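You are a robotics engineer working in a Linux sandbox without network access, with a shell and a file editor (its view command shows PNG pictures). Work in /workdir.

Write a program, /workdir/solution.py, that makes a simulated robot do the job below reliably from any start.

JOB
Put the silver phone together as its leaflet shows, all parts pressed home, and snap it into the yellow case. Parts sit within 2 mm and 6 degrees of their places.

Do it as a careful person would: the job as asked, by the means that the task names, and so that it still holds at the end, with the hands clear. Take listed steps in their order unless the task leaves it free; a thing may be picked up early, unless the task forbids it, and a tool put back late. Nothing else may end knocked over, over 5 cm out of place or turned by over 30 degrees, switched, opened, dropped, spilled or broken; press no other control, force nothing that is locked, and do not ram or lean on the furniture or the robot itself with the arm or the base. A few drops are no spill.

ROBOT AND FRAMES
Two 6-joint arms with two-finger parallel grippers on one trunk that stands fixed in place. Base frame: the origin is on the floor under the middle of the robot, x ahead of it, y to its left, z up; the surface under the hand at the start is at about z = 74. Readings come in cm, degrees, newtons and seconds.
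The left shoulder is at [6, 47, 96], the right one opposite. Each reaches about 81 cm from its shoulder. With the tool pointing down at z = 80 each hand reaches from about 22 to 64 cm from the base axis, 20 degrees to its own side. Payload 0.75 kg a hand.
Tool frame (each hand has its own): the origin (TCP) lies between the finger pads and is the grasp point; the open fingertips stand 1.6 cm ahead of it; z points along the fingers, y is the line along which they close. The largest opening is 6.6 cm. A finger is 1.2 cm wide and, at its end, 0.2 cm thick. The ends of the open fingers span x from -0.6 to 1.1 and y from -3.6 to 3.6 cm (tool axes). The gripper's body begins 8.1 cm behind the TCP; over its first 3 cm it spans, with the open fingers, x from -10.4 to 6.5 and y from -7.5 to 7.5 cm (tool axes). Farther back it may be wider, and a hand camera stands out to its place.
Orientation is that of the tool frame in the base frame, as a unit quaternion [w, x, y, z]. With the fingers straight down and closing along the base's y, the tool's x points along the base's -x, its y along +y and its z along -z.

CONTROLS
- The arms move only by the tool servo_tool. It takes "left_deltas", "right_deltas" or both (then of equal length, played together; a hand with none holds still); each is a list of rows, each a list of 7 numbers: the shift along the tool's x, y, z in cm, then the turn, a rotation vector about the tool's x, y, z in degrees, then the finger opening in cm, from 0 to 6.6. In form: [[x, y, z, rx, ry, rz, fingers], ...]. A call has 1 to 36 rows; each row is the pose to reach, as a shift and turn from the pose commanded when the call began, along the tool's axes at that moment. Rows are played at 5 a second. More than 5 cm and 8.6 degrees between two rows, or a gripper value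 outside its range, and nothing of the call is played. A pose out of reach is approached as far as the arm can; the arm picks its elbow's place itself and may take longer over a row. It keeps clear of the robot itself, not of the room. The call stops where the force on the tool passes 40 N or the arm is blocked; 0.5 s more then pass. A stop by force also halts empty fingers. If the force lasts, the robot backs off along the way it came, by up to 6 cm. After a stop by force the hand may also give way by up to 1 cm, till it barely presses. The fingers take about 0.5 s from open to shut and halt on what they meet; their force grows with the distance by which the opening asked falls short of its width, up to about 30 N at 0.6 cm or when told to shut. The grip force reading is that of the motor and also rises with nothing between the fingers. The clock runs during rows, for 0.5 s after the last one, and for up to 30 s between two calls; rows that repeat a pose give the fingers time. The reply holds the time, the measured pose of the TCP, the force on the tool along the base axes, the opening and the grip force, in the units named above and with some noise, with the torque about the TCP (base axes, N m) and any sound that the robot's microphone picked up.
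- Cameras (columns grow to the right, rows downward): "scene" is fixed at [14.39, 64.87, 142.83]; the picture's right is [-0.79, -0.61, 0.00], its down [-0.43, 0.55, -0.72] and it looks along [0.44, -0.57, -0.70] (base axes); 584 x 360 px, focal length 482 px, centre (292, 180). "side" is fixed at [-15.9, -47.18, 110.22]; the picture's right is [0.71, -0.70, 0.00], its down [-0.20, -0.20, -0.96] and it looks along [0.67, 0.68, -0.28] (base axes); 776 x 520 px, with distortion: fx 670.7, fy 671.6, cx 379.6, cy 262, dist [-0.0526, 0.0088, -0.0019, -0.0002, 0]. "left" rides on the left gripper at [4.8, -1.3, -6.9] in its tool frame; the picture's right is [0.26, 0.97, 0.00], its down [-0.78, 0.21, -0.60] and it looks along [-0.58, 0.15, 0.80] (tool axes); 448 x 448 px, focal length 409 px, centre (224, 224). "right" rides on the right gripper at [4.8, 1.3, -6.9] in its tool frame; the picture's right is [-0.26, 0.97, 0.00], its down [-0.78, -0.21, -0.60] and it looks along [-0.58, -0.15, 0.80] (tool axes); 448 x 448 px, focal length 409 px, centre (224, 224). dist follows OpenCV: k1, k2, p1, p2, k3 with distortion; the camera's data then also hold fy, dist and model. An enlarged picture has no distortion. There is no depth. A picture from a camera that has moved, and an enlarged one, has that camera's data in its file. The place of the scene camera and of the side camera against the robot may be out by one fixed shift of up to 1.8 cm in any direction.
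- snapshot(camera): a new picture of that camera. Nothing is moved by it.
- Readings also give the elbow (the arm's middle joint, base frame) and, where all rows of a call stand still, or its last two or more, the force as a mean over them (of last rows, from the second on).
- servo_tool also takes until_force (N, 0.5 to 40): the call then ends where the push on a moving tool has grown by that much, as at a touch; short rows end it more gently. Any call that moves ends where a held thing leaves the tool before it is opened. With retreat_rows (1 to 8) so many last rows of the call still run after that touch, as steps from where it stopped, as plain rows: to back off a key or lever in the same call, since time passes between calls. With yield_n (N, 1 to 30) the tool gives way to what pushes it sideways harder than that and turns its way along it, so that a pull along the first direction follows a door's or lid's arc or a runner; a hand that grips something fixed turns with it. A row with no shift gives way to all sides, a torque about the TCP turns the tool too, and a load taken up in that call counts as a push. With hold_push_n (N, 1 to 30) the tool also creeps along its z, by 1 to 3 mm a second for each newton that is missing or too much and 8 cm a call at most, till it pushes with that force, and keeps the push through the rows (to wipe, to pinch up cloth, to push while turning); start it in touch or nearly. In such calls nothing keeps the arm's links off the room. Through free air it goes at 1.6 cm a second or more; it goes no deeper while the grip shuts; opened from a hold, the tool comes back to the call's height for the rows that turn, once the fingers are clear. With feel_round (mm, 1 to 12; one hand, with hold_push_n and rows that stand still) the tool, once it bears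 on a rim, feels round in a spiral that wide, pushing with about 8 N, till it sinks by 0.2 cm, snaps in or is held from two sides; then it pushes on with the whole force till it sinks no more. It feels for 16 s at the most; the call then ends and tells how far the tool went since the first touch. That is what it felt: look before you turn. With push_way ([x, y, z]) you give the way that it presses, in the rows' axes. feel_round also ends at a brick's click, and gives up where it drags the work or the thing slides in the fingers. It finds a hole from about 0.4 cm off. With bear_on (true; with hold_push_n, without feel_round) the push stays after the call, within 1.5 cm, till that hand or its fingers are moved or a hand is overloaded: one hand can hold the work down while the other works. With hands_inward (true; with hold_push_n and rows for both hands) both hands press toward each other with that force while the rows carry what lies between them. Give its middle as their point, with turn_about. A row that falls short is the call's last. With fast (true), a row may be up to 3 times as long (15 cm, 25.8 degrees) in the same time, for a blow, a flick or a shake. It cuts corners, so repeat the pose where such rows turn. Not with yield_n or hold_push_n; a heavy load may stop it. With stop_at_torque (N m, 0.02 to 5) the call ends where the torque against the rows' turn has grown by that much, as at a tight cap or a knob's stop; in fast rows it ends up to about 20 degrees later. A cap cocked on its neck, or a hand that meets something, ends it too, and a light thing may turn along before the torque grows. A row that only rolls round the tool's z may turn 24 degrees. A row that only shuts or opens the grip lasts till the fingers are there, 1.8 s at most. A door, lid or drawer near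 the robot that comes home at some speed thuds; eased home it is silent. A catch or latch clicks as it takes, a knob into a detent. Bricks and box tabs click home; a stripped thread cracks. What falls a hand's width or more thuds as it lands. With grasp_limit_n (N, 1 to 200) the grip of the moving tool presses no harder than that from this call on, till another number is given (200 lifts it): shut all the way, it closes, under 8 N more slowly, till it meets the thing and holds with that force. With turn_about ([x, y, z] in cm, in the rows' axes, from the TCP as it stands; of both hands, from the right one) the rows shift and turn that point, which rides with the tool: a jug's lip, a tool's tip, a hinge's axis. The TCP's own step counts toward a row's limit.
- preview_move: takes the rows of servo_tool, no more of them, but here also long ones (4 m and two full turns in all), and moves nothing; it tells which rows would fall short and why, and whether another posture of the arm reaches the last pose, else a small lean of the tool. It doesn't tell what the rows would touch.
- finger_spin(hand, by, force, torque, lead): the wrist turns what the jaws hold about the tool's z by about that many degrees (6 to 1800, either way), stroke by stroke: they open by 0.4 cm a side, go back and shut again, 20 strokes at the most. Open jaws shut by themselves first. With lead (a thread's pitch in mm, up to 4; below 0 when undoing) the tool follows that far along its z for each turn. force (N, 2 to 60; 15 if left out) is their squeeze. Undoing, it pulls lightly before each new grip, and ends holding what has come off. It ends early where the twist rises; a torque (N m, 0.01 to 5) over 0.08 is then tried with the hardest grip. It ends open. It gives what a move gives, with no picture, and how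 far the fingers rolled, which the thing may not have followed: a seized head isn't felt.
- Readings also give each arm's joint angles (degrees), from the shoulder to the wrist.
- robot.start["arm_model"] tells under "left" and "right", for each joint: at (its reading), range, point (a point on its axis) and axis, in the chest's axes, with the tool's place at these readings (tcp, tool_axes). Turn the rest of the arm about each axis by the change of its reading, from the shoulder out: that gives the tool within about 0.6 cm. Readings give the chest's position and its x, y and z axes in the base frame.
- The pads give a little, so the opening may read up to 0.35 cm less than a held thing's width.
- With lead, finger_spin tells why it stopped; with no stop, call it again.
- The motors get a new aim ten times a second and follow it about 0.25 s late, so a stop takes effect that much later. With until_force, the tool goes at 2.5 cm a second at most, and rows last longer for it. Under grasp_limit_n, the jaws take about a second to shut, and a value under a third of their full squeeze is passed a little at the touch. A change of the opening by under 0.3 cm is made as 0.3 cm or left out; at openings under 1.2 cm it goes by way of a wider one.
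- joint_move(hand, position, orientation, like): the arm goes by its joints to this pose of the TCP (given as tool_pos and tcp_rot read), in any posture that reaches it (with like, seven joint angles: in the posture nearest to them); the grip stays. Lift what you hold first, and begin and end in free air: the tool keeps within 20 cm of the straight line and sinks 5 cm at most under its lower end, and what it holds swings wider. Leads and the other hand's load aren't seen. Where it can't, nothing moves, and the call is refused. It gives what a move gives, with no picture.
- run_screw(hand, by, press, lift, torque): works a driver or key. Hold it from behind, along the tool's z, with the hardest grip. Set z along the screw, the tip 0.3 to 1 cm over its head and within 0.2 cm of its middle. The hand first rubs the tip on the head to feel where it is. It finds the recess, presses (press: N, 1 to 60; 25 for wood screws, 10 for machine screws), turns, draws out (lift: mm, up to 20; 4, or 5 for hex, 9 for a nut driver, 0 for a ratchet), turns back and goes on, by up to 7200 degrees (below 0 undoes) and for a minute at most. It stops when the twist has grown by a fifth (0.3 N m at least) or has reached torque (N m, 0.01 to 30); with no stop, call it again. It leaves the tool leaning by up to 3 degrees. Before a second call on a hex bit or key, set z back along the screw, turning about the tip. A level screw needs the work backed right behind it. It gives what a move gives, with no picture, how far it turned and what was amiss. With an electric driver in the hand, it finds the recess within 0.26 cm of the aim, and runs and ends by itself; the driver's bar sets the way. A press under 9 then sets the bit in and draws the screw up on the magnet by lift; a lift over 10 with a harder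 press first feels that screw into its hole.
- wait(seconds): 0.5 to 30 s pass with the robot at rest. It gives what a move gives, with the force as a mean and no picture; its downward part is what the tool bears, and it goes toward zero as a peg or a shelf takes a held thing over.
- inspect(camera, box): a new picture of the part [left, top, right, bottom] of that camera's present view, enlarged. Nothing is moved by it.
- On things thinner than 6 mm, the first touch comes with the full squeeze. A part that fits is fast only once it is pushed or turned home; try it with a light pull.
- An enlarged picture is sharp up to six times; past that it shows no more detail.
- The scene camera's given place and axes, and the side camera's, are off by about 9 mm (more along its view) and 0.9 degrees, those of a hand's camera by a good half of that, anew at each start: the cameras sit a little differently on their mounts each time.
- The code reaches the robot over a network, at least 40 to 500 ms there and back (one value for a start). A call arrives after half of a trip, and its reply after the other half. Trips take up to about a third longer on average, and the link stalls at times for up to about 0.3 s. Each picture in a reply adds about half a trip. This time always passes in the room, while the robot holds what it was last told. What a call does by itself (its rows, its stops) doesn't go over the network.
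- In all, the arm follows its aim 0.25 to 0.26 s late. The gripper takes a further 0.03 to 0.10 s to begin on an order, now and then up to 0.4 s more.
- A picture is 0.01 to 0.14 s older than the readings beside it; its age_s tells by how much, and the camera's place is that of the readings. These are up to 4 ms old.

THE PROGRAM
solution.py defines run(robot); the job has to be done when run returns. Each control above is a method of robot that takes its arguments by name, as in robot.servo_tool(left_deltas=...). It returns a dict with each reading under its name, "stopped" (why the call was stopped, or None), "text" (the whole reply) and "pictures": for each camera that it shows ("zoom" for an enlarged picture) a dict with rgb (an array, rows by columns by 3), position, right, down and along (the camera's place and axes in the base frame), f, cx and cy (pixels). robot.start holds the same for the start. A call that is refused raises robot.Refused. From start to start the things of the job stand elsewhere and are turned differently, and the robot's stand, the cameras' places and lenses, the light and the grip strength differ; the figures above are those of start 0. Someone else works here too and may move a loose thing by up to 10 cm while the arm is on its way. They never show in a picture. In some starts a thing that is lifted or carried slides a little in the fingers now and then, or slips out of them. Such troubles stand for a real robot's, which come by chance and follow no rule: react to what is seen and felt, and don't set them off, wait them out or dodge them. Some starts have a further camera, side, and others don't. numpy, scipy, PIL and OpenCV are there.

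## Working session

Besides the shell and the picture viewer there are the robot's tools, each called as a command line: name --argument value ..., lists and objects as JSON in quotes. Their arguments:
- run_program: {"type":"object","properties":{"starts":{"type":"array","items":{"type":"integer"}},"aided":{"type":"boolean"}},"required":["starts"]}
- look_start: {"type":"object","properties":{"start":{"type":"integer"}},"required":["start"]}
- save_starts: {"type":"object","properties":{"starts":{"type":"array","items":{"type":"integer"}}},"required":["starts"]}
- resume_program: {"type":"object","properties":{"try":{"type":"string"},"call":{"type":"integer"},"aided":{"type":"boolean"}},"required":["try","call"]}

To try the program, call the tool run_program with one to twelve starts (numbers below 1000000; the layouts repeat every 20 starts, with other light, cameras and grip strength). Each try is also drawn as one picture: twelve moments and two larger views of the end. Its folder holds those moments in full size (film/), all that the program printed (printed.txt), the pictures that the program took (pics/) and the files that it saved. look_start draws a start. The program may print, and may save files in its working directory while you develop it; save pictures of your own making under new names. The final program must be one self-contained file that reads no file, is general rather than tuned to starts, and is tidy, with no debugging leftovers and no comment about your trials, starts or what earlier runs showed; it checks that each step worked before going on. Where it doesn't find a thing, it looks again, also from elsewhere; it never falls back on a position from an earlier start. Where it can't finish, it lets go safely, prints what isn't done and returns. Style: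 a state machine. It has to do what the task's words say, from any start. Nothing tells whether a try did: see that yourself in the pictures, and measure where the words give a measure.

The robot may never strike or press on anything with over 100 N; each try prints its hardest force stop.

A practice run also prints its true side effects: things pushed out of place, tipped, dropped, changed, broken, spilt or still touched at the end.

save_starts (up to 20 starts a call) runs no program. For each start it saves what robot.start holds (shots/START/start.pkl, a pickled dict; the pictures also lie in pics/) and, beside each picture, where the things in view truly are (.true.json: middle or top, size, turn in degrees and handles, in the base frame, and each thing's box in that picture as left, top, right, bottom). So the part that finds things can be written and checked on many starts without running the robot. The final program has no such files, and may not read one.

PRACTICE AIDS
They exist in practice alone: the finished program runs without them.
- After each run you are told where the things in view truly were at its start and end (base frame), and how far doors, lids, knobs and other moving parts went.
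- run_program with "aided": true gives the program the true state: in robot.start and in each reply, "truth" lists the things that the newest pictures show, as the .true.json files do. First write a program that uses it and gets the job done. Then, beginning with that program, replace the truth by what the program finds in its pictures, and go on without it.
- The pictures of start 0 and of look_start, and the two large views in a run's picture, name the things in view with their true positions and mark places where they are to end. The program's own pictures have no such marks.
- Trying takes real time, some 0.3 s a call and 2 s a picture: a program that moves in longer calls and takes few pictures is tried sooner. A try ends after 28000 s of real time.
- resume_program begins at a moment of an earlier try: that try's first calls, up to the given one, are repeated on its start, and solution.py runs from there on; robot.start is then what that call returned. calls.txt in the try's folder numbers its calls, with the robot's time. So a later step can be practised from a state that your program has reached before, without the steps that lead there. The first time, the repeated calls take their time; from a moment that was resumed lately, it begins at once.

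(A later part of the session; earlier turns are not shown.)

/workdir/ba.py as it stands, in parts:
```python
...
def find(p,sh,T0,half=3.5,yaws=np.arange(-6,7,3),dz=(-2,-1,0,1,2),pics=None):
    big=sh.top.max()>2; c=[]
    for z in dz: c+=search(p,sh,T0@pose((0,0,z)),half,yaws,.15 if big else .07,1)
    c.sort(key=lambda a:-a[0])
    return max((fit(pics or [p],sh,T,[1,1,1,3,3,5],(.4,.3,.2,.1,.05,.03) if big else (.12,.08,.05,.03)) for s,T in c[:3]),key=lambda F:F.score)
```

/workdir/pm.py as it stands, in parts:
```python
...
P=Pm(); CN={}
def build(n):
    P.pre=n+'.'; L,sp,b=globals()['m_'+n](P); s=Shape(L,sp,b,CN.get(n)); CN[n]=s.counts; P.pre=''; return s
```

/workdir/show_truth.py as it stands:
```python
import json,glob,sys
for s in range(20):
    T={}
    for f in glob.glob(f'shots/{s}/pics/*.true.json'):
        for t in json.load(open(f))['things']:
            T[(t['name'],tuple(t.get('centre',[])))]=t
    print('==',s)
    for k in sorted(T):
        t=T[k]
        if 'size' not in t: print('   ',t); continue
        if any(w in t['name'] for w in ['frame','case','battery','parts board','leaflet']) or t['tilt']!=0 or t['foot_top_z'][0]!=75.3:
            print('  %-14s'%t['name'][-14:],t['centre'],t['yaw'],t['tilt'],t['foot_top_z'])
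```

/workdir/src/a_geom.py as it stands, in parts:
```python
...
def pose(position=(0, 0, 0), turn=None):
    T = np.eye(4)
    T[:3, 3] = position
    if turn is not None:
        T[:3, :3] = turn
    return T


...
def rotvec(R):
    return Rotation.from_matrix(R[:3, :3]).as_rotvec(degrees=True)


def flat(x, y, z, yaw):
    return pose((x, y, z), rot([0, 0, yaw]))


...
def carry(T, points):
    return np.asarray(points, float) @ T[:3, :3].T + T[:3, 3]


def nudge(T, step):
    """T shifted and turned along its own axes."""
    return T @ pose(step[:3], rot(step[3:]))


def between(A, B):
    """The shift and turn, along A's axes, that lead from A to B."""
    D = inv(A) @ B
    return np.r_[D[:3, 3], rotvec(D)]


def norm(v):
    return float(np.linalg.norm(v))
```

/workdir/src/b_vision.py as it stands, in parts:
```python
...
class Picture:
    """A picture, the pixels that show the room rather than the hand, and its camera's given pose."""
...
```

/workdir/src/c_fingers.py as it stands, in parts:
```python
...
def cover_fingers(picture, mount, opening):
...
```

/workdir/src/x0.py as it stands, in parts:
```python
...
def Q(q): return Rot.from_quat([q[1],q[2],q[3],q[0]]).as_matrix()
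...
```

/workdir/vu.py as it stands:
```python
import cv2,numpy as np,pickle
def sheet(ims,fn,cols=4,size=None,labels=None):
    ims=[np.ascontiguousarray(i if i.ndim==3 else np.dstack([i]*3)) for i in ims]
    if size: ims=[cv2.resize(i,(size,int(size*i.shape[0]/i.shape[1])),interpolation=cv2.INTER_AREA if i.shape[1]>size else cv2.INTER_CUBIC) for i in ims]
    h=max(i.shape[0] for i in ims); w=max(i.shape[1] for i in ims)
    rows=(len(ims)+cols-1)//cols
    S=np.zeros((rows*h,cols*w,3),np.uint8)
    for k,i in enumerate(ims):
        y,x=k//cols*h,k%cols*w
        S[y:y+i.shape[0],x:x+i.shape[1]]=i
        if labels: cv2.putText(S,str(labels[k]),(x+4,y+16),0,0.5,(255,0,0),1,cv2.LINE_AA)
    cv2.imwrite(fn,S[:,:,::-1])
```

View /workdir/start0/pics/000_scene.png

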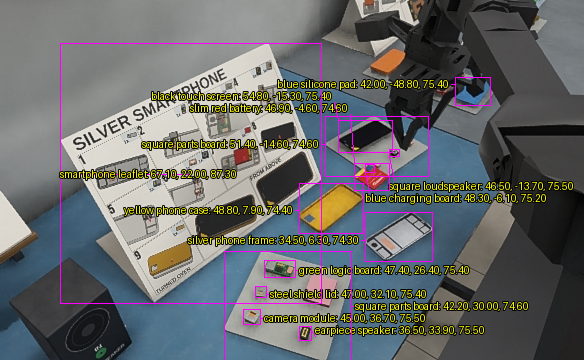

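```bash
cd /workdir && python show_truth.py && cat t8.py && python -c "
import pickle
s=pickle.load(open('shots/3/start.pkl','rb'))
import pprint
pprint.pprint(s['arm_model'],width=200,compact=True)
print(s['text'][:1500])
print(s.keys())
"
```

```text
== 0
  charging board [48.3, -6.1, 75.2] 94.0 170 [74.9, 75.6]
  er phone frame [34.5, 6.3, 74.3] -106.0 0 [74.0, 74.6]
  im red battery [46.9, -4.6, 74.6] -10.0 10 [74.0, 75.3]
  tphone leaflet [67.1, 22.0, 87.3] -97.0 0 [74.0, 100.5]
  re parts board [42.2, 30.0, 74.6] -71.0 0 [74.0, 75.3]
  re parts board [51.4, -14.6, 74.6] -101.0 0 [74.0, 75.3]
  low phone case [48.8, 7.9, 74.4] -98.0 0 [74.0, 74.9]
== 1
  er phone frame [35.0, 9.3, 74.3] -96.0 0 [74.0, 74.6]
  im red battery [33.7, 18.9, 74.6] -131.0 6 [74.0, 75.1]
  re parts board [35.2, -14.6, 74.6] -85.0 0 [74.0, 75.3]
  re parts board [48.8, 24.8, 74.6] -88.0 0 [74.0, 75.3]
  low phone case [51.6, -1.9, 74.4] 92.0 0 [74.0, 74.9]
== 2
  er phone frame [27.9, -0.6, 74.3] -94.0 0 [74.0, 74.6]
  im red battery [40.8, 2.6, 75.0] -69.0 17 [74.0, 76.1]
  tphone leaflet [62.3, -4.1, 87.3] -104.0 0 [74.0, 100.5]
  re parts board [28.9, 20.6, 74.6] -67.0 0 [74.0, 75.3]
  re parts board [31.5, -21.8, 74.6] -67.0 0 [74.0, 75.3]
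  low phone case [37.8, -0.3, 74.4] -79.0 0 [74.0, 74.9]
== 3
  green plug     [47.2, 42.1, 74.5] -90.0 90 [74.0, 74.9]
  er phone frame [37.8, -6.8, 74.3] -90.0 0 [74.0, 74.6]
  im red battery [40.9, 8.8, 74.6] 12.0 9 [74.0, 75.2]
  tphone leaflet [73.3, -6.6, 87.3] -98.0 0 [74.0, 100.5]
  re parts board [39.1, 17.7, 74.6] -74.0 0 [74.0, 75.3]
  re parts board [45.1, -29.0, 74.6] -86.0 0 [74.0, 75.3]
  low phone case [51.4, -5.6, 74.4] -43.0 0 [74.0, 74.9]
== 4
    {'name': 'green lead', 'centre': [35.9, 40.5, 74.2], 'corners': [[45.0, 37.1, 74.5], [45.0, 43.9, 74.5], [29.2, 42.8, 74.2], [29.8, 37.5, 74.2]], 'top_z': 74.5}
  green plug     [47.1, 37.1, 74.5] -90.0 90 [74.0, 74.9]
  er phone frame [36.3, -16.1, 74.3] -84.0 0 [74.0, 74.6]
  im red battery [52.5, -1.6, 74.5] 72.0 6 [74.0, 75.0]
  re parts board [44.3, 9.5, 74.6] -90.0 0 [74.0, 75.3]
  re parts board [45.9, -34.8, 74.6] -100.0 0 [74.0, 75.3]
  low phone case [50.7, -6.8, 74.7] 151.0 5 [74.0, 75.4]
== 5
  er phone frame [43.5, -5.2, 74.3] -110.0 0 [74.0, 74.6]
  im red battery [36.1, 11.1, 74.2] -158.0 0 [74.0, 74.4]
  re parts board [49.9, 18.9, 74.6] -97.0 0 [74.0, 75.3]
  re parts board [53.0, -25.8, 74.6] -108.0 0 [74.0, 75.3]
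  low phone case [56.6, -5.9, 74.4] -89.0 0 [74.0, 74.9]
== 6
  er phone frame [41.8, 3.6, 74.3] -105.0 0 [74.0, 74.6]
  im red battery [55.8, 6.5, 75.1] -159.0 12 [74.1, 76.0]
  re parts board [43.1, 24.1, 74.6] -108.0 0 [74.0, 75.3]
  re parts board [45.1, -16.0, 74.6] -107.0 0 [74.0, 75.3]
  low phone case [52.9, 3.9, 74.4] -93.0 0 [74.0, 74.9]
== 7
  er phone frame [36.1, -2.5, 74.3] -86.0 0 [74.0, 74.6]
  im red battery [51.8, 6.3, 75.1] -178.0 0 [74.9, 75.3]
  tphone leaflet [69.8, 8.4, 87.3] -91.0 0 [74.0, 100.5]
  re parts board [44.9, -23.9, 74.6] -97.0 0 [74.0, 75.3]
  re parts board [46.0, 23.1, 74.6] -82.0 0 [74.0, 75.3]
  low phone case [51.9, -0.3, 74.4] -65.0 0 [74.0, 74.9]
== 8
  er phone frame [44.3, -3.4, 74.3] -77.0 0 [74.0, 74.6]
  im red battery [47.6, -19.9, 74.6] 66.0 6 [74.0, 75.2]
  tphone leaflet [76.0, -2.9, 87.3] -71.0 0 [74.0, 100.5]
  re parts board [45.8, 18.0, 74.6] -106.0 0 [74.0, 75.3]
  re parts board [48.9, -29.3, 74.6] -82.0 0 [74.0, 75.3]
  low phone case [54.5, -4.5, 74.4] -92.0 0 [74.0, 74.9]
== 9
  er phone frame [29.4, -6.4, 74.3] -80.0 0 [74.0, 74.6]
  im red battery [55.4, 30.1, 74.2] 77.0 0 [74.0, 74.4]
  re parts board [43.5, 13.8, 74.6] -95.0 0 [74.0, 75.3]
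  re parts board [44.8, -27.2, 74.6] -65.0 0 [74.0, 75.3]
  low phone case [48.3, -5.9, 74.4] -89.0 0 [74.0, 74.9]
== 10
  ng parts board [49.3, -63.8, 74.6] -90.0 0 [74.0, 75.3]
  er phone frame [29.1, -7.2, 74.3] -106.0 0 [74.0, 74.6]
  im red battery [35.8, 20.2, 74.7] 13.0 0 [74.5, 74.9]
  re parts board [36.4, 15.5, 74.6] -73.0 0 [74.0, 75.3]
  re parts board [39.6, -29.5, 74.6] -66.0 0 [74.0, 75.3]
  low phone case [46.7, -8.4, 74.4] -98.0 0 [74.0, 74.9]
== 11
  green plug     [42.2, 52.1, 74.5] -90.0 90 [74.0, 74.9]
  er phone frame [29.1, 6.1, 74.3] -72.0 0 [74.0, 74.6]
  im red battery [30.1, 6.3, 74.7] 0.0 4 [74.3, 75.2]
  tphone leaflet [63.1, 2.2, 87.3] -100.0 0 [74.0, 100.5]
  re parts board [34.4, 26.0, 74.6] -107.0 0 [74.0, 75.3]
  re parts board [37.2, -12.2, 74.6] -93.0 0 [74.0, 75.3]
  low phone case [43.1, 6.1, 74.4] -88.0 0 [74.0, 74.9]
== 12
  green plug     [42.2, 57.1, 74.5] -90.0 90 [74.0, 74.9]
  ng parts board [49.3, -48.8, 74.6] -90.0 0 [74.0, 75.3]
  er phone frame [32.8, 7.4, 74.3] -91.0 0 [74.0, 74.6]
  im red battery [24.4, 14.8, 74.2] -143.0 0 [74.0, 74.4]
  tphone leaflet [67.4, 17.1, 87.3] -74.0 0 [74.0, 100.5]
  re parts board [33.1, 29.3, 74.6] -111.0 0 [74.0, 75.3]
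  re parts board [37.1, -13.9, 74.6] -108.0 0 [74.0, 75.3]
  low phone case [44.7, 6.7, 74.4] -85.0 0 [74.0, 74.9]
== 13
  er phone frame [23.7, -9.8, 74.3] -76.0 0 [74.0, 74.6]
  im red battery [28.7, 6.5, 75.3] 129.0 17 [74.0, 76.6]
  tphone leaflet [63.2, -18.4, 87.3] -101.0 0 [74.0, 100.5]
  re parts board [32.5, 12.5, 74.6] -108.0 0 [74.0, 75.3]
  re parts board [34.7, -30.7, 74.6] -101.0 0 [74.0, 75.3]
  low phone case [41.5, -9.7, 74.4] -78.0 0 [74.0, 74.9]
== 14
  er phone frame [40.3, 0.9, 74.3] -92.0 0 [74.0, 74.6]
  im red battery [35.3, 12.4, 74.5] 84.0 6 [74.0, 75.0]
  re parts board [43.0, -20.1, 74.6] -71.0 0 [74.0, 75.3]
  re parts board [45.6, 20.3, 74.6] -87.0 0 [74.0, 75.3]
  low phone case [57.2, 0.0, 74.4] 117.0 0 [74.0, 74.9]
== 15
  er phone frame [27.6, 6.4, 74.3] -89.0 0 [74.0, 74.6]
  im red battery [43.1, -5.8, 74.5] 84.0 5 [74.0, 75.0]
  tphone leaflet [62.7, 9.4, 87.3] -94.0 0 [74.0, 100.5]
  re parts board [31.3, 27.8, 74.6] -118.0 0 [74.0, 75.3]
  re parts board [38.0, -15.5, 74.6] -112.0 0 [74.0, 75.3]
  low phone case [40.7, 5.9, 74.4] 147.0 0 [74.0, 74.9]
== 16
  er phone frame [39.2, 12.2, 74.3] -79.0 0 [74.0, 74.6]
  im red battery [58.7, 7.5, 75.0] -2.0 11 [74.1, 75.9]
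  re parts board [46.6, -13.8, 74.6] -112.0 0 [74.0, 75.3]
  re parts board [50.0, 30.3, 74.6] -97.0 0 [74.0, 75.3]
  low phone case [55.4, 8.6, 74.4] 117.0 0 [74.0, 74.9]
== 17
  green plug     [47.1, 42.1, 74.5] -90.0 90 [74.0, 74.9]
  er phone frame [34.5, -7.9, 74.3] -88.0 0 [74.0, 74.6]
  im red battery [34.9, 25.7, 74.5] -136.0 5 [74.0, 75.0]
  re parts board [35.6, -26.0, 74.6] -98.0 0 [74.0, 75.3]
  re parts board [41.4, 13.6, 74.6] -99.0 0 [74.0, 75.3]
  low phone case [44.3, -5.9, 74.4] -74.0 0 [74.0, 74.9]
== 18
  green plug     [47.2, 52.1, 74.5] -90.0 90 [74.0, 74.9]
  er phone frame [38.4, 0.6, 74.3] -78.0 0 [74.0, 74.6]
  im red battery [50.0, 31.0, 74.5] 169.0 5 [74.0, 75.0]
  tphone leaflet [68.9, 2.8, 87.3] -98.0 0 [74.0, 100.5]
  re parts board [37.7, 25.5, 74.6] -122.0 0 [74.0, 75.3]
  re parts board [37.9, -17.4, 74.6] -90.0 0 [74.0, 75.3]
  low phone case [51.1, 1.8, 74.4] -87.0 0 [74.0, 74.9]
== 19
  er phone frame [29.4, -3.5, 74.3] -125.0 0 [74.0, 74.6]
  im red battery [26.8, 0.8, 74.6] -108.0 8 [74.0, 75.3]
  tphone leaflet [67.8, 3.0, 87.3] -79.0 0 [74.0, 100.5]
  re parts board [38.5, 15.1, 74.6] -99.0 0 [74.0, 75.3]
  re parts board [43.3, -28.3, 74.6] -94.0 0 [74.0, 75.3]
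  low phone case [43.3, -4.7, 74.4] -78.0 0 [74.0, 74.9]
from ba import *
o=pickle.load(open('runs/007_start12/out.pkl','rb'))
P.v.update(pickle.load(open('pv.pkl','rb')))
for k in P.v:
    if k.startswith('frame.') and k[-1] in 'xyr' and k!='frame.floor': P.v[k]*=.985
P.v['frame.outsy']=5.84
def toolT(r,s): return pose(r[s+'_tool_pos'],Q(r[s+'_tcp_rot']))@TIP
M={}
for s in ('left','right'):
    p=Picture(o['start']['pictures'][s]); M[s]=inv(find_mount(p,6.61,inv(toolT(o['start'],s))@p.given).T)
TR={t['name']:t for t in o['truth']}
B=sorted([t for t in o['truth'] if t['name']=='square parts board'],key=lambda t:-t['centre'][1])
def obj(n,m,t,z,anchor=False):
    def f():
        P.pre='@'+n+'.'; 
        r=flat(P('x',t['centre'][0]),P('y',t['centre'][1]),P('z',z) if z>74 else z,100*P('yaw',t['yaw']/100)); P.pre=''; return r
    return (m,f)
objs={n:obj(n,n,TR[NAMES[n]],TR[NAMES[n]]['foot_top_z'][0]) for n in NAMES}
objs['lb']=obj('lb','board',B[0],74); objs['rb']=obj('rb','board',B[1],74)
views=[];ims=[]
for k,v in enumerate(o['views']):
    pics=[Picture(q) for q in v['pics']]
    for p in pics: cover_fingers(p,M[v['side']],6.61)
    names=list(v['T']); n=max(names,key=lambda n:v['T'][n][1]+(n in('frame','logic','screen'))*.25)
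    T=v['T'][n][0]@inv(objs[n][1]()); names+=['lb'] if k<12 else ['rb']
    if k<6 or k>=12:
        F=fit(pics,build('board'),T@objs[names[-1]][1](),[1,1,1,2,2,2],(.5,.4,.2,.1,.05)); T=F.T@inv(objs[names[-1]][1]())
    if k>=12: names+=['frame']
    views.append(dict(pics=pics,T=T,names=names))
fixed=['@lb.x','@lb.y','@lb.yaw']
bundle(views,objs,fixed+[k for k in P.v if k[0]!='@'],reaches=(.4,.3,.2,.1),verbose=False)
good=[]
for k,v in enumerate(views):
    sc={n:fit(v['pics'],build(objs[n][0]),v['T']@objs[n][1](),[1e-3]*6,(.03,)) for n in v['names']}
    v['names']=[n for n in sc if sc[n].score>.55 and sc[n].seen>.25]
    if len(v['names'])>1: good.append(v)
print(len(good)); views=good
del o
for v in views:
    for p in v['pics']: p.blurs={}
o5=pickle.load(open('runs/006_start5/out.pkl','rb')); M5={}
for s in ('left','right'):
    q=o5[(s,6.6)]; p=Picture(q); M5[s]=inv(find_mount(p,6.61,inv(pose(q['tp'],q['tR'])@TIP)@p.given).T)
for n,full in NAMES.items():
    for k in range(4):
        q=o5[(full,k) if n!='case' else ('silver phone frame',k)]; p=Picture(q); cover_fingers(p,M5[q['side']],6.61)
        F=find(p,build(n),inv(p.given)@truthT(o5['T'][full]))
        px=p.project(carry(F.T,build(n).top)); lo=np.maximum(px.min(0)-20,0).astype(int); hi=(px.max(0)+20).astype(int)
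        p.rgb=p.rgb[lo[1]:hi[1],lo[0]:hi[0]].copy(); p.clear=p.clear[lo[1]:hi[1],lo[0]:hi[0]].copy(); p.centre=p.centre-lo; p.blurs={}
        if F.score>.7: views.append(dict(pics=[p],T=F.T@inv(objs[n][1]()),names=[n]))
print(len(views)); del o5
bundle(views,objs,fixed,reaches=(.1,.06,.04,.03,.025,.02))
pickle.dump((P.v,[v['T'] for v in views],M),open('pv2.pkl','wb'))
{'left': {'at': [55.13, 31.87, 0.0, 60.23, 0.09, 88.68, 54.94],
          'axis': [[0.0, 0.0, -1.0], [0.8204, 0.5717, 0.0], [0.0, 0.0, 0.0], [0.8204, 0.5717, 0.0], [-0.5714, 0.8199, 0.0367], [0.8204, 0.5718, -0.0016], [0.0091, -0.0103, 0.9999]],
          'point': [[6.0, 47.0, -4.8], [6.0, 47.0, 0.0], [6.0, 47.0, 0.0], [17.95, 29.86, 22.33], [29.37, 13.46, 21.6], [35.09, 5.26, 21.23], [34.99, 5.37, 10.76]],
          'range': [[-175.0, 175.0], [-104.0, 70.0], [0.0, 0.0], [2.0, 178.0], [-175.0, 175.0], [-105.0, 126.0], [-175.0, 175.0]],
          'slides': [False, False, False, False, False, False, False],
          'tcp': [34.91, 5.46, 1.26],
          'tool_axes': [[-1.0, 0.0024, 0.0084], [0.0025, 0.9999, 0.0103], [-0.0083, 0.0103, -0.9999]]},
 'right': {'at': [32.19, -6.33, 0.0, 104.15, 0.16, 82.78, 32.0],
           'axis': [[0.0, 0.0, 1.0], [-0.5327, 0.8463, 0.0], [0.0, 0.0, 0.0], [-0.5327, 0.8463, 0.0], [0.8384, 0.5278, -0.1359], [-0.5324, 0.8465, 0.0028], [-0.0102, -0.0031, -0.9999]],
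           'point': [[6.0, -47.0, -4.81], [6.0, -47.0, 0.0], [6.0, -47.0, 0.0], [8.21, -45.61, 30.47], [24.98, -35.05, 27.76], [33.36, -29.78, 26.4], [33.25, -29.81, 15.92]],
           'range': [[-175.0, 175.0], [-104.0, 70.0], [0.0, 0.0], [2.0, 178.0], [-175.0, 175.0], [-105.0, 126.0], [-175.0, 175.0]],
           'slides': [False, False, False, False, False, False, False],
           'tcp': [33.16, -29.84, 6.42],
           'tool_axes': [[-1.0, -0.0022, 0.0094], [-0.0023, 1.0, -0.0031], [-0.0094, -0.0031, -1.0]]}}
clock: 0.0
left_tool_pos: [34.91, 5.47, 97.25]
left_tcp_rot: [-0.004, 0.001, 1.0, 0.005]
left_wrist_force: [0.6, 0.0, -0.2]
left_torque: [0.02, 0.02, -0.01]
left_grip_width: 6.61
left_gripper_force: 0.2
left_joint angles: [55.1, 31.9, 0.0, 60.2, 0.1, 88.7, 54.9]
left_elbow: [18.0, 29.89, 118.3]
right_tool_pos: [33.15, -29.85, 102.43]
right_tcp_rot: [-0.005, -0.001, 1.0, -0.002]
right_wrist_force: [0.1, -0.3, -0.6]
right_torque: [0.03, 0.02, -0.02]
right_grip_width: 6.61
right_gripper_force: 0.1
right_joint angles: [32.2, -6.3, 0.0, 104.1, 0.2, 82.8, 32.0]
right_elbow: [8.22, -45.61, 126.49]
chest position: [-0.0, 0.01, 96.0]
chest axes: [[1.0, -0.0002, 0.0], [0.0002, 1.0, 0.0], [0.0, 0.0, 1.0]]
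dict_keys(['stopped', 'text', 'clock', 'left_tool_pos', 'left_tcp_rot', 'left_wrist_force', 'left_torque', 'left_grip_width', 'left_gripper_force', 'left_joint angles', 'left_elbow', 'right_tool_pos', 'right_tcp_rot', 'right_wrist_force', 'right_torque', 'right_grip_width', 'right_gripper_force', 'right_joint angles', 'right_elbow', 'chest position', 'chest axes', 'pictures', 'arm_model'])
```

```bash
cd /workdir && cat > t10.py <<'EOF'
from ba import *
o=pickle.load(open('runs/007_start12/out.pkl','rb'))
v,VT,M=pickle.load(open('pv2.pkl','rb')); P.v.update(v)
def toolT(r,s): return pose(r[s+'_tool_pos'],Q(r[s+'_tcp_rot']))@TIP
W=flat(v['@frame.x'],v['@frame.y'],74,100*v['@frame.yaw'])
sh=build('frame'); T=None; rows=[]
np.set_printoptions(precision=3,suppress=True,linewidth=200)
for e in o['log']:
    if 'pic' not in e: continue
    p=Picture(e['pic']); cover_fingers(p,M['right'],6.61)
    H=toolT(e['r'],'right'); H[:3,3]+=0.3*(np.array(e['r2'])-e['r']['right_tool_pos'])
    if T is None: F=find(p,sh,inv(H@M['right'])@W)
    else: F=fit([p],sh,inv(H@M['right'])@Hl@M['right']@T,[1,1,1,3,3,3],(.4,.3,.2,.1,.05,.03))
    T=F.T; Hl=H
    Hv=W@inv(T)@inv(M['right'])
    if not rows: H0,Hv0=H,Hv; print('abs',between(H,Hv))
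    rows.append((e['tag'],between(H0,H),between(Hv0,Hv),F.score,np.sqrt(np.diag(np.linalg.inv(F.info))),e['r']['right_joint angles']))
    print(e['tag'],rows[-1][1],rows[-1][2]-rows[-1][1],'%.2f'%F.score)
print(rows[-1][4])
EOF
python t10.py
```

```text
abs [-0.167  0.127 -0.008 -3.033  0.114 -0.778]
go [0. 0. 0. 0. 0. 0.] [0. 0. 0. 0. 0. 0.] 0.73
0 [ 0.121  0.033  0.205 -0.049  0.104 -0.104] [-0.096 -0.218  0.072 -1.016  0.264  0.077] 0.71
0 [ 0.994  0.005  1.397  0.248  1.376 -0.11 ] [-0.119 -0.36   0.08  -1.682  0.628  0.083] 0.69
0 [ 1.611 -0.011  1.689  0.257  1.632 -0.111] [-0.111 -0.343 -0.007 -1.571  0.632  0.042] 0.66
0 [ 1.163  0.07   0.994  0.231  0.864 -0.261] [-0.145 -0.307 -0.029 -1.564  0.517  0.123] 0.68
0 [ 0.491  0.164  0.103 -0.058 -0.153 -0.255] [-0.09  -0.207  0.026 -0.883  0.477  0.068] 0.72
0 [-0.062  0.159 -0.012  0.047 -0.104 -0.104] [-0.05  -0.176  0.1   -0.981  0.07  -0.133] 0.72
0 [-0.415  0.146  0.024  0.047 -0.104 -0.104] [-0.052 -0.195  0.12  -1.022  0.088 -0.146] 0.73
0 [-0.962  0.149  0.01   0.047 -0.104 -0.104] [ 0.003 -0.04   0.098 -0.294 -0.253 -0.183] 0.78
0 [-1.456  0.101  0.037  0.099  0.046 -0.617] [-0.076 -0.187  0.159 -0.925  0.118 -0.095] 0.79
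0 [-1.01   0.013  0.894  0.126  0.816 -0.364] [-0.001 -0.12   0.132 -0.566 -0.144 -0.022] 0.77
0 [-0.28  -0.026  1.79   0.256  1.632 -0.263] [-0.009 -0.101  0.017 -0.156  0.136 -0.005] 0.73
0 [ 0.314 -0.047  1.712  0.256  1.632 -0.263] [-0.069 -0.242  0.048 -1.016  0.388  0.07 ] 0.71
1 [ 0.361 -0.001  1.618  0.256  1.632 -0.263] [-0.081 -0.277  0.097 -1.161  0.289  0.054] 0.71
1 [ 0.353  0.023  1.528  0.304  1.528 -0.263] [-0.064 -0.225  0.067 -0.997  0.228  0.004] 0.71
1 [ 0.331  0.037  1.42   0.246  1.376 -0.366] [-0.072 -0.253  0.094 -1.163  0.316  0.101] 0.72
1 [ 0.308 -0.309  1.423  0.296  1.272 -0.11 ] [-0.091 -0.193  0.036 -0.872  0.426 -0.019] 0.74
1 [ 0.248 -0.966  1.357  0.143  1.328 -0.261] [-0.098 -0.014 -0.056  0.216  0.271  0.051] 0.74
1 [ 0.239 -1.555  1.387  0.143  1.328 -0.261] [-0.093  0.084 -0.107  0.635  0.251  0.138] 0.71
1 [ 0.211 -2.089  1.307  0.143  1.328 -0.261] [-0.08   0.149 -0.135  0.951  0.161  0.095] 0.71
1 [ 0.183 -2.762  1.265  0.087  1.176 -0.26 ] [-0.053  0.199 -0.178  1.1    0.134  0.118] 0.70
1 [ 0.16  -3.361  1.272  0.087  1.176 -0.26 ] [ 0.051  0.13  -0.208  0.803 -0.149  0.251] 0.67
1 [ 0.24  -3.06   1.233  0.191  1.224 -0.261] [ 0.102  0.171 -0.179  0.818 -0.486  0.298] 0.72
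1 [ 0.276 -2.401  1.136  0.135  1.072 -0.26 ] [-0.072  0.16  -0.167  0.741  0.237  0.013] 0.71
1 [ 0.208 -1.84   0.933  0.079  0.92  -0.26 ] [-0.08   0.124 -0.105  0.646  0.229  0.05 ] 0.72
2 [-0.006 -1.723  0.921  0.054  0.151 -0.257] [-0.089  0.022 -0.056  0.207  0.27   0.101] 0.74
2 [-0.117 -1.676  1.121 -0.01  -0.257 -0.255] [ 0.006  0.01  -0.033  0.249 -0.177  0.099] 0.74
2 [-0.155 -1.635  1.439 -0.019 -0.513 -0.255] [-0.025  0.151 -0.145  1.074 -0.007  0.174] 0.71
2 [ 0.021 -1.639  1.552 -0.002 -0.001 -0.256] [-0.164  0.091 -0.172  0.833  0.561  0.047] 0.72
2 [ 0.224 -1.659  1.45   0.071  0.664 -0.259] [-0.126  0.122 -0.159  0.866  0.54   0.068] 0.71
2 [ 0.365 -1.693  1.299  0.239  1.12  -0.261] [-0.083  0.098 -0.118  0.5    0.326  0.089] 0.73
2 [ 0.444 -1.709  0.955  0.199  1.48  -0.262] [-0.088  0.067 -0.057  0.272  0.256  0.068] 0.71
2 [ 0.492 -1.714  0.581  0.104  1.689 -0.262] [-0.101  0.13  -0.102  0.553  0.399  0.081] 0.71
2 [ 0.478 -1.719  0.137  0.16   1.841 -0.263] [-0.027  0.058 -0.007  0.031  0.067  0.036] 0.75
2 [ 0.267 -1.68  -0.062  0.143  1.328 -0.261] [-0.019  0.019  0.019 -0.208 -0.001  0.025] 0.72
2 [ 0.001 -1.639 -0.075  0.014  0.512 -0.258] [-0.026 -0.023  0.038 -0.18  -0.073  0.018] 0.74
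2 [ 0.035 -1.646  0.383  0.054  0.151 -0.257] [-0.036 -0.02   0.025 -0.139  0.003  0.064] 0.75
3 [ 0.068 -1.783  0.445  1.743  0.046 -0.271] [-0.087  0.016 -0.022  0.115  0.322 -0.017] 0.74
3 [ 0.122 -1.794  0.348  3.896  0.026 -0.442] [ 0.002  0.115 -0.005  0.533  0.279 -0.036] 0.73
3 [ 0.131 -1.925  0.199  5.49   0.129 -0.352] [-0.017  0.135 -0.021  0.479  0.349 -0.206] 0.71
3 [ 0.159 -1.718  0.28   4.418  0.267 -0.191] [-0.044  0.107 -0.     0.124  0.461 -0.113] 0.71
3 [ 0.093 -1.604  0.393  2.264  0.285 -0.276] [-0.031  0.172 -0.076  0.789  0.231 -0.011] 0.74
3 [ 0.14  -1.582  0.547  0.423  0.447 -0.261] [-0.018  0.033  0.008  0.054 -0.042  0.108] 0.73
3 [ 0.026 -1.543  0.605 -1.686  0.36  -0.603] [ 0.007  0.012 -0.02   0.047 -0.369  0.032] 0.75
3 [ 0.061 -1.469  0.587 -3.934  0.586 -0.584] [-0.03   0.017 -0.051  0.039 -0.436  0.085] 0.76
3 [ 0.004 -1.361  0.611 -5.739  0.387 -0.512] [-0.054 -0.009 -0.077  0.048 -0.66   0.074] 0.77
3 [ 0.124 -1.657  0.782 -4.19   0.595 -0.478] [-0.111 -0.061 -0.044 -0.142 -0.246  0.13 ] 0.74
3 [ 0.22  -1.692  0.731 -2.339  0.69  -0.446] [-0.114 -0.072 -0.017 -0.29   0.019  0.083] 0.73
3 [ 0.219 -1.704  0.672 -0.549  0.631 -0.613] [-0.065  0.102 -0.082  0.468  0.003  0.074] 0.73
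4 [ 0.212 -1.6   -0.015 -0.108  1.591 -0.62 ] [-0.057  0.016  0.028 -0.27   0.107  0.05 ] 0.75
4 [ 0.215 -1.599  0.004 -0.089  3.746 -0.522] [-0.025  0.038  0.045 -0.159  0.168 -0.069] 0.76
4 [ 0.302 -1.626 -0.022 -0.023  5.793 -0.529] [ 0.057  0.174 -0.001  0.155 -0.229 -0.029] 0.74
4 [ 0.236 -1.649  0.959 -0.152  4.978 -0.525] [-0.05   0.076 -0.004  0.111 -0.003  0.024] 0.76
4 [ 0.366 -1.714  1.767 -0.137  3.85  -0.522] [-0.089  0.1   -0.098  0.613  0.291  0.08 ] 0.69
4 [ 0.314 -1.686  1.754 -0.003  1.639 -0.469] [-0.094  0.104 -0.141  0.765  0.316  0.117] 0.69
4 [ 0.216 -1.701  1.75   0.093 -0.209 -0.36 ] [-0.116  0.127 -0.168  1.03   0.504  0.052] 0.68
4 [ 0.17  -1.671  1.72  -0.183 -2.355 -0.504] [-0.128 -0.142 -0.056 -0.119  0.36   0.259] 0.70
4 [ 0.126 -1.741  1.769 -0.087 -4.204 -0.395] [-0.012 -0.147 -0.059  0.137 -0.063  0.181] 0.71
4 [ 0.181 -1.714  0.889  0.041 -3.388 -0.399] [-0.019 -0.064 -0.024  0.081 -0.117  0.173] 0.72
4 [ 0.098 -1.642  0.103 -0.077 -2.305 -0.353] [-0.064 -0.07   0.02  -0.194  0.123  0.146] 0.73
4 [ 0.135 -1.66   0.017 -0.01  -0.257 -0.255] [-0.072 -0.039  0.02  -0.387  0.133  0.085] 0.75
5 [ 0.041 -1.63   0.048 -0.093 -0.044  1.281] [-0.01  -0.018  0.029 -0.206 -0.114  0.096] 0.74
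5 [ 0.009 -1.621  0.092 -0.123  0.065  3.388] [ 0.045  0.01   0.007  0.    -0.453  0.13 ] 0.76
5 [ 0.011 -1.612  0.149 -0.21   0.023  5.39 ] [ 0.029  0.02   0.023  0.107 -0.456  0.058] 0.77
5 [ 0.015 -1.621  0.204 -0.118  0.067  3.9  ] [ 0.027  0.011  0.013 -0.021 -0.416 -0.183] 0.77
5 [ 0.041 -1.646  0.273 -0.137  0.062  1.793] [ 0.015  0.025 -0.007  0.063 -0.281  0.083] 0.76
5 [ 0.055 -1.667  0.264 -0.097  0.208 -0.104] [-0.042 -0.011  0.005 -0.173 -0.118  0.037] 0.75
5 [ 0.035 -1.68   0.261 -0.113  0.203 -2.   ] [-0.049 -0.001  0.021 -0.156 -0.011  0.038] 0.75
5 [ 0.003 -1.688  0.241 -0.131  0.196 -4.05 ] [-0.054  0.018  0.016 -0.094  0.057 -0.021] 0.73
5 [-0.022 -1.707  0.229 -0.148  0.19  -6.1  ] [ 0.012  0.08   0.01   0.156 -0.163  0.114] 0.73
5 [-0.014 -1.685  0.261 -0.032  0.243 -4.666] [ 0.042  0.094  0.017  0.168 -0.395  0.192] 0.75
5 [ 0.077 -1.622  0.46  -0.215  0.409 -2.666] [-0.114 -0.052  0.01  -0.011 -0.15   0.239] 0.73
5 [ 0.1   -1.69   0.512  0.107  0.303 -0.618] [ 0.007  0.051 -0.037  0.29  -0.307  0.141] 0.72
[0.013 0.006 0.022 0.35  0.262 0.087]
```

```bash
cd /workdir && cat > t11.py <<'EOF'
from dev import *
import matplotlib; matplotlib.use('Agg'); import matplotlib.pyplot as plt
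o=pickle.load(open('runs/007_start12/out.pkl','rb'))
np.set_printoptions(precision=3,suppress=True,linewidth=200)
m=o['start']['arm_model']['right']; I=[0,1,3,4,5,6]
at=np.array(m['at'])[I]; ax=np.array(m['axis'])[I]; ax/=np.linalg.norm(ax,axis=1)[:,None]; pt=np.array(m['point'])[I]+[0,0,96]
T0=pose(o['start']['right_tool_pos'],Q(o['start']['right_tcp_rot']))
def fk(q):
    T=np.eye(4); A=[];Pp=[]
    for k in range(6):
        A.append(T[:3,:3]@ax[k]); Pp.append(carry(T,pt[k]))
        R=rot(ax[k]*(q[k]-at[k])); T=T@pose(pt[k]-R@pt[k],R)
    T=T@T0; A=np.array(A); J=np.r_[np.radians(np.cross(A,T[:3,3]-np.array(Pp))).T,A.T]
    return T,J
def ik(T,q):
    for _ in range(10):
        F,J=fk(q); q=q+np.linalg.solve(J,np.r_[T[:3,3]-F[:3,3],rotvec(T[:3,:3]@F[:3,:3].T)])
    return q
L=o['log']; Tm=[pose(e['r']['right_tool_pos'],Q(e['r']['right_tcp_rot'])) for e in L]
qm=np.array([e['r']['right_joint angles'] for e in L])[:,I]
qi=np.array([ik(T,q) for T,q in zip(Tm,qm)])
print('ik-vs-read',(qi-qm).mean(0),(qi-qm).std(0))
print(L[5]['r'])
C=[Tm[0]]
for e in L[1:]: C.append(nudge(C[-1],e['cmd']))
qc=np.array([ik(T,qm[0]) for T in C])
tau=np.array([fk(q)[1].T@np.r_[np.array(e['r']['right_wrist_force'])*57.3/100,e['r']['right_torque']] for q,e in zip(qm,L)])
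f,A=plt.subplots(6,2,figsize=(18,14),gridspec_kw=dict(width_ratios=[3,1]))
for k in range(6):
    A[k,0].plot(qc[:,k]); A[k,0].plot(qi[:,k],'.-'); A[k,0].plot(qm[:,k],'k.',ms=2); A[k,1].plot(qc[:,k]-qi[:,k],tau[:,k],'.')
    print(k,np.polyfit(qc[:,k]-qi[:,k],tau[:,k],1))
plt.tight_layout(); plt.savefig('v/a.png',dpi=75)
EOF
python t11.py
```

```text
Traceback (most recent call last):
  File "/workdir/t11.py", line 2, in <module>
    import matplotlib; matplotlib.use('Agg'); import matplotlib.pyplot as plt
    ^^^^^^^^^^^^^^^^^
ModuleNotFoundError: No module named 'matplotlib'
```

View /workdir/v/a.png

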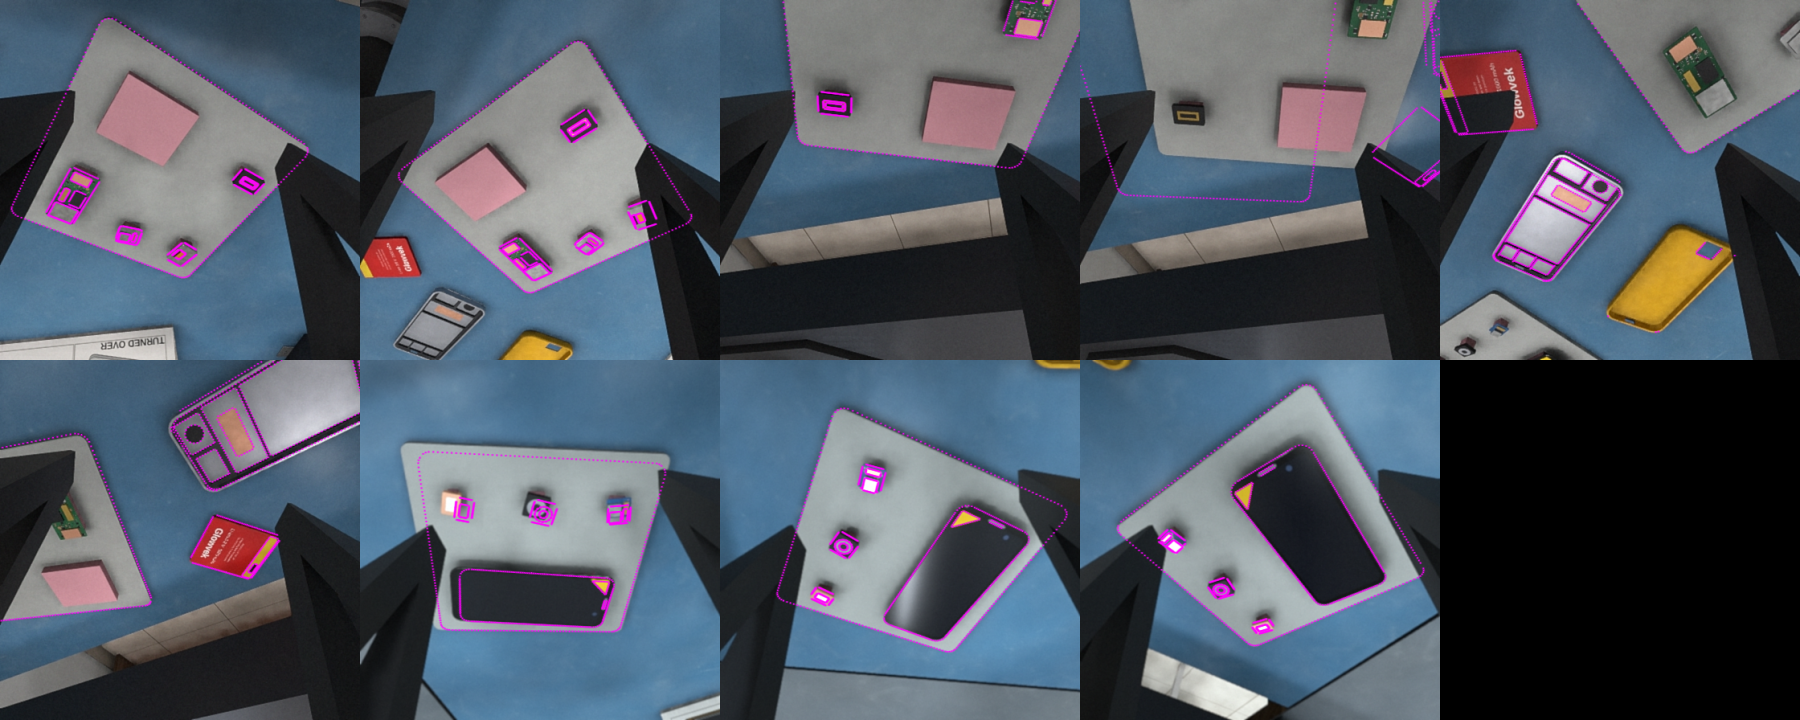

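```bash
cd /workdir && cat >> vu.py <<'EOF'
COL=[(220,0,0),(0,0,220),(0,150,0),(200,0,200),(0,170,170),(200,140,0),(0,0,0),(120,120,120)]
def plot(series,w=800,h=200,title='',dots=False):
    """series: list of y or (x,y)"""
    im=np.full((h,w,3),255,np.uint8)
    S=[(np.arange(len(s)),np.array(s,float)) if not isinstance(s,tuple) else (np.array(s[0],float),np.array(s[1],float)) for s in series]
    x0=min(np.nanmin(s[0]) for s in S); x1=max(np.nanmax(s[0]) for s in S)+1e-9; y0=min(np.nanmin(s[1]) for s in S); y1=max(np.nanmax(s[1]) for s in S)+1e-9
    X=lambda x:45+(x-x0)/(x1-x0)*(w-55); Y=lambda y:h-18-(y-y0)/(y1-y0)*(h-28)
    def ticks(a,b):
        st=10**np.floor(np.log10((b-a)/3)); st*=[1,2,5,10][np.searchsorted([6,12,30],(b-a)/st)]
        return np.arange(np.ceil(a/st),np.floor(b/st)+1)*st
    for t in ticks(y0,y1): cv2.line(im,(45,int(Y(t))),(w,int(Y(t))),(225,225,225)); cv2.putText(im,'%.4g'%t,(0,int(Y(t))+4),0,.38,(0,0,0),1,cv2.LINE_AA)
    for t in ticks(x0,x1): cv2.line(im,(int(X(t)),0),(int(X(t)),h-18),(225,225,225)); cv2.putText(im,'%.4g'%t,(int(X(t))-8,h-4),0,.38,(0,0,0),1,cv2.LINE_AA)
    for k,(x,y) in enumerate(S):
        ok=~np.isnan(y); p=np.c_[X(x[ok]),Y(y[ok])].round().astype(np.int32)
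        if not dots: cv2.polylines(im,[p],False,COL[k%8],1,cv2.LINE_AA)
        if dots or len(p)<120:
            for q in p: cv2.circle(im,tuple(q.tolist()),2,COL[k%8],-1)
    cv2.putText(im,title,(55,14),0,.45,(0,0,0),1,cv2.LINE_AA)
    return im
EOF
python - <<'EOF'
s=open('/workdir/t11.py').read()
s=s.replace("import matplotlib; matplotlib.use('Agg'); import matplotlib.pyplot as plt","from vu import plot")
s=s[:s.index('f,A=plt')]+'''
ims=[]
for k in range(6):
    ims.append(np.hstack([plot([qc[:,k],qi[:,k],qm[:,k]],1100,180,str(k)),plot([(qc[:,k]-qi[:,k],tau[:,k])],400,180,dots=True)]))
    c=np.polyfit(qc[:,k]-qi[:,k],tau[:,k],1); print(k,c,np.std(np.polyval(c,qc[:,k]-qi[:,k])-tau[:,k])/c[0])
sheet(ims,'v/a.png',1)
'''
open('/workdir/t11.py','w').write(s)
EOF
python t11.py
```

```text
ik-vs-read [ 0.033  0.021 -0.03   0.    -0.014 -0.035] [0.036 0.052 0.088 0.054 0.085 0.063]
{'stopped': None, 'clock': 250.0, 'left_tool_pos': [36.35, 9.71, 86.7], 'left_tcp_rot': [-0.016, 0.918, -0.396, 0.004], 'left_wrist_force': [-0.6, -0.1, 0.5], 'left_torque': [0.02, 0.04, 0.07], 'left_grip_width': 6.6, 'left_gripper_force': 0.0, 'left_joint angles': [51.6, 31.3, 0.0, 82.0, -2.0, 67.1, -174.2], 'left_elbow': [18.78, 30.8, 118.49], 'right_tool_pos': [34.44, -2.6, 87.9], 'right_tcp_rot': [0.006, -0.419, 0.908, -0.001], 'right_wrist_force': [4.0, 6.6, 1.6], 'right_torque': [-0.14, 0.12, 0.0], 'right_grip_width': 6.6, 'right_gripper_force': 0.0, 'right_joint angles': [57.5, 39.1, 0.0, 65.6, -0.5, 74.8, 8.1], 'right_elbow': [18.61, -27.11, 115.49], "right joints allow a turn about the tool's z of": [160.0, 0.0], 'chest position': [0.01, -0.0, 96.0], 'chest axes': [[1.0, 0.0, 0.0], [0.0, 1.0, 0.0], [0.0, 0.0, 1.0]], 'pictures': {}}
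0 [ 0.009 -0.019] 30.787961454286922
1 [0.297 0.263] 3.457827838661421
2 [-1.119 -0.992] -1.9048023667316702
3 [0.013 0.   ] 7.455655073801747
4 [ 1.307 -0.824] 1.069116810922444
5 [ 0.001 -0.003] 26.114736436923394
```

View /workdir/v/a.png

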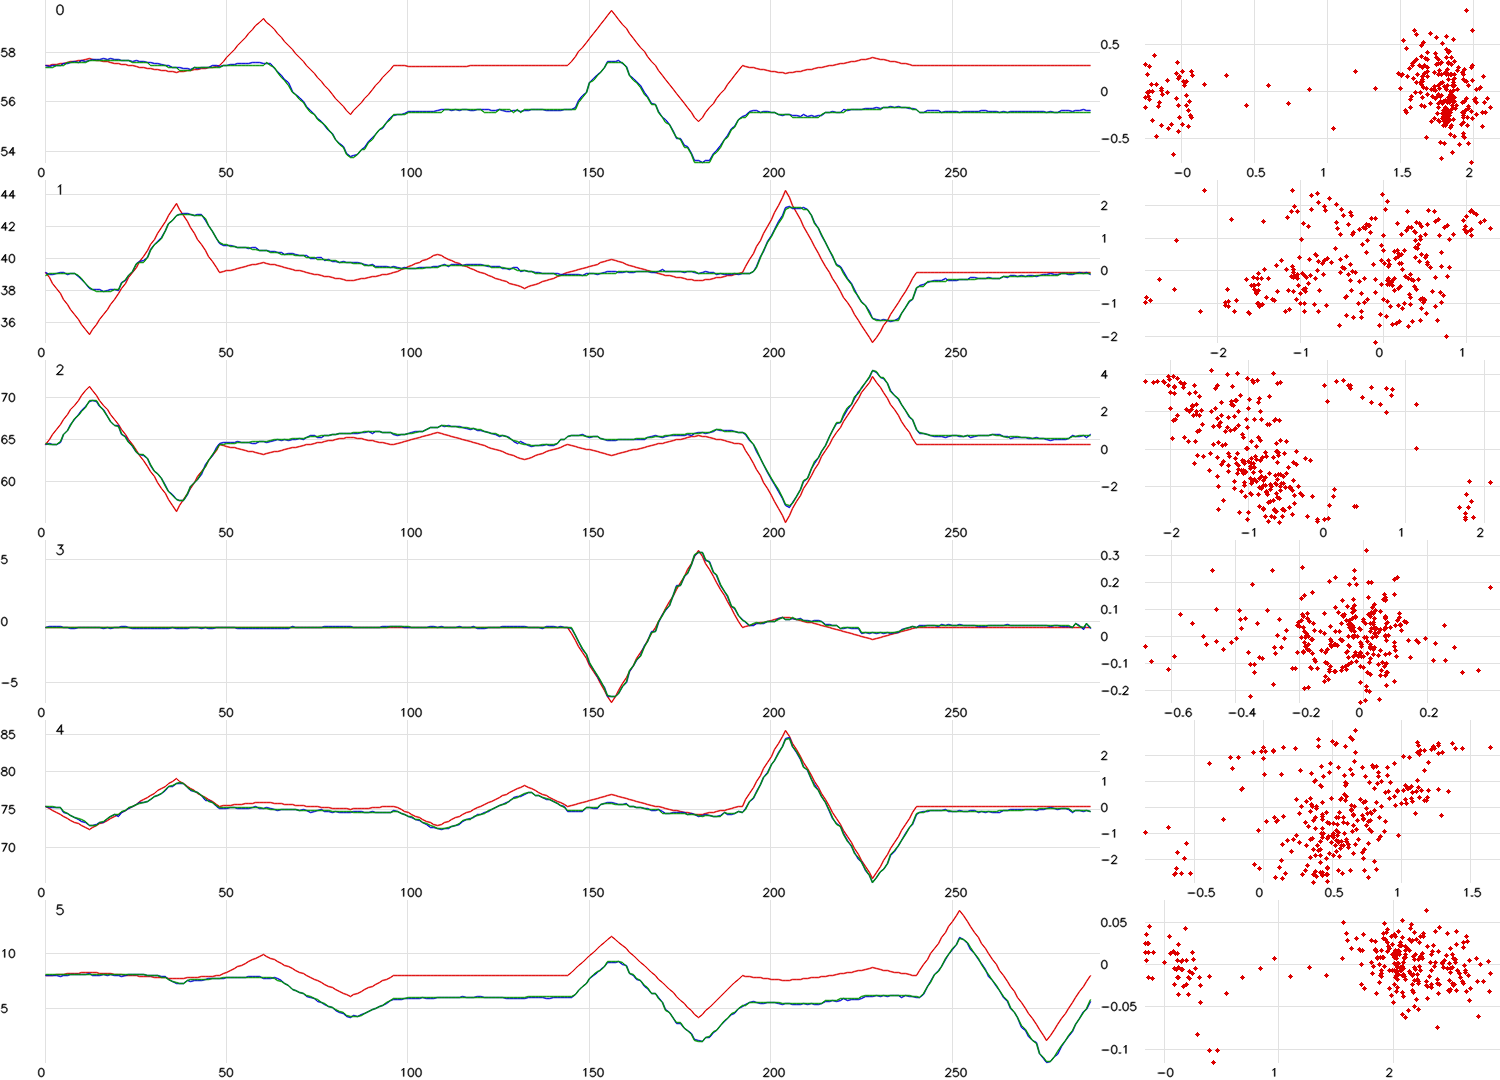

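```bash
cd /workdir
cat > x1.py <<'EOF'
from dev import *
I6=[0,1,3,4,5,6]
class Arm:
    def __init__(s,robot,side,start=None):
        s.robot,s.side,s.grip=robot,side,6.6
        st=start or robot.start; m=st['arm_model'][side]; ch=pose(st['chest position'],np.array(st['chest axes']).T)
        s.at=np.array(m['at'])[I6]; ax=np.array(m['axis'])[I6]@ch[:3,:3].T; s.ax=ax/np.linalg.norm(ax,axis=1)[:,None]; s.pt=carry(ch,np.array(m['point'])[I6])
        s.take(st); s.T0=s.T.copy(); s.C=s.T.copy()
    def take(s,r):
        s.r=r; s.T=pose(r[s.side+'_tool_pos'],Q(r[s.side+'_tcp_rot'])); s.q=np.array(r[s.side+'_joint angles'])[I6]
    def fk(s,q):
        T=np.eye(4); A=[];Pp=[]
        for k in range(6):
            A.append(T[:3,:3]@s.ax[k]); Pp.append(carry(T,s.pt[k]))
            R=rot(s.ax[k]*(q[k]-s.at[k])); T=T@pose(s.pt[k]-R@s.pt[k],R)
        T=T@s.T0; A=np.array(A); return T,np.r_[np.radians(np.cross(A,T[:3,3]-np.array(Pp))).T,A.T]
    def ik(s,T,q=None):
        q=s.q if q is None else q
        for _ in range(12):
            F,J=s.fk(q); d=np.linalg.solve(J,np.r_[T[:3,3]-F[:3,3],rotvec(T[:3,:3]@F[:3,:3].T)]); q=q+d*min(1,20/np.abs(d).max())
            if np.abs(d).max()<1e-5: break
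        return q
    def rows(s,poses):
        r=[[*map(float,between(s.C,T)),s.grip] for T in poses]; s.C=poses[-1]; return r
    def line(s,T,step=3):
        d=between(s.C,T); n=int(max(1,np.ceil(norm(d[:3])/step),np.ceil(norm(d[3:])/7)))
        return [nudge(s.C,d*k/n) for k in range(1,n+1)]
DOWN=np.diag([-1.,1,-1])
EOF
cat > solution.py <<'EOF'
import sys; sys.path.insert(0,'/workdir')
from x1 import *
def run(robot):
    A=[Arm(robot,'left'),Arm(robot,'right')]; log=[]
    def play(P,tag):
        n=max(map(len,P)); r=robot.servo_tool(**{a.side+'_deltas':a.rows(p+[p[-1]]*(n-len(p))) for a,p in zip(A,P)}); rec(r,tag)
    def rec(r,tag):
        for a in A: a.take(r)
        if r['stopped']: print(tag,r['stopped'])
        log.append(dict(tag=tag,t=r['clock'],a=[(a.C,a.T,a.q,r[a.side+'_wrist_force'],r[a.side+'_torque']) for a in A]))
    play([a.line(pose(p,DOWN)) for a,p in zip(A,[(45,25,86),(33,-4,84)])],'go')
    q0=[a.ik(a.C) for a in A]
    def at(d): return [a.fk(q+d)[0] for a,q in zip(A,q0)]
    def seq(D,tag): P=[at(d) for d in D]; play([[p[0] for p in P],[p[1] for p in P]],tag)
    for j,st in enumerate([.04,.15,.08,.05,.06,.08]):
        e=np.eye(6)[j]; x=0
        for sg,n in ((1,22),(-1,44),(1,22)):
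            for k in range(n): x+=sg*st; seq([e*x],('ramp',j))
            for k in range(5): rec(robot.wait(seconds=[.5,1,2,4,8][k]),('ramp',j))
    rng=np.random.default_rng(0); amp=np.array([.5,2.2,1.2,.7,.8,.8])
    for per in (1,2,3):
      for gain in (1,1.6):
        for k in range(8):
            d=rng.normal(size=6)*.5; n=34//per
            seq([d+amp*gain*(-1)**i*(1-.75*i/n) for i in range(n) for _ in range(per)]+[d,d],('dither',per,gain))
    pickle.dump((robot.start['arm_model'],{k:v for k,v in robot.start.items() if k!='pictures'},log),open('out.pkl','wb'))
EOF
```

```text
(no output)
```

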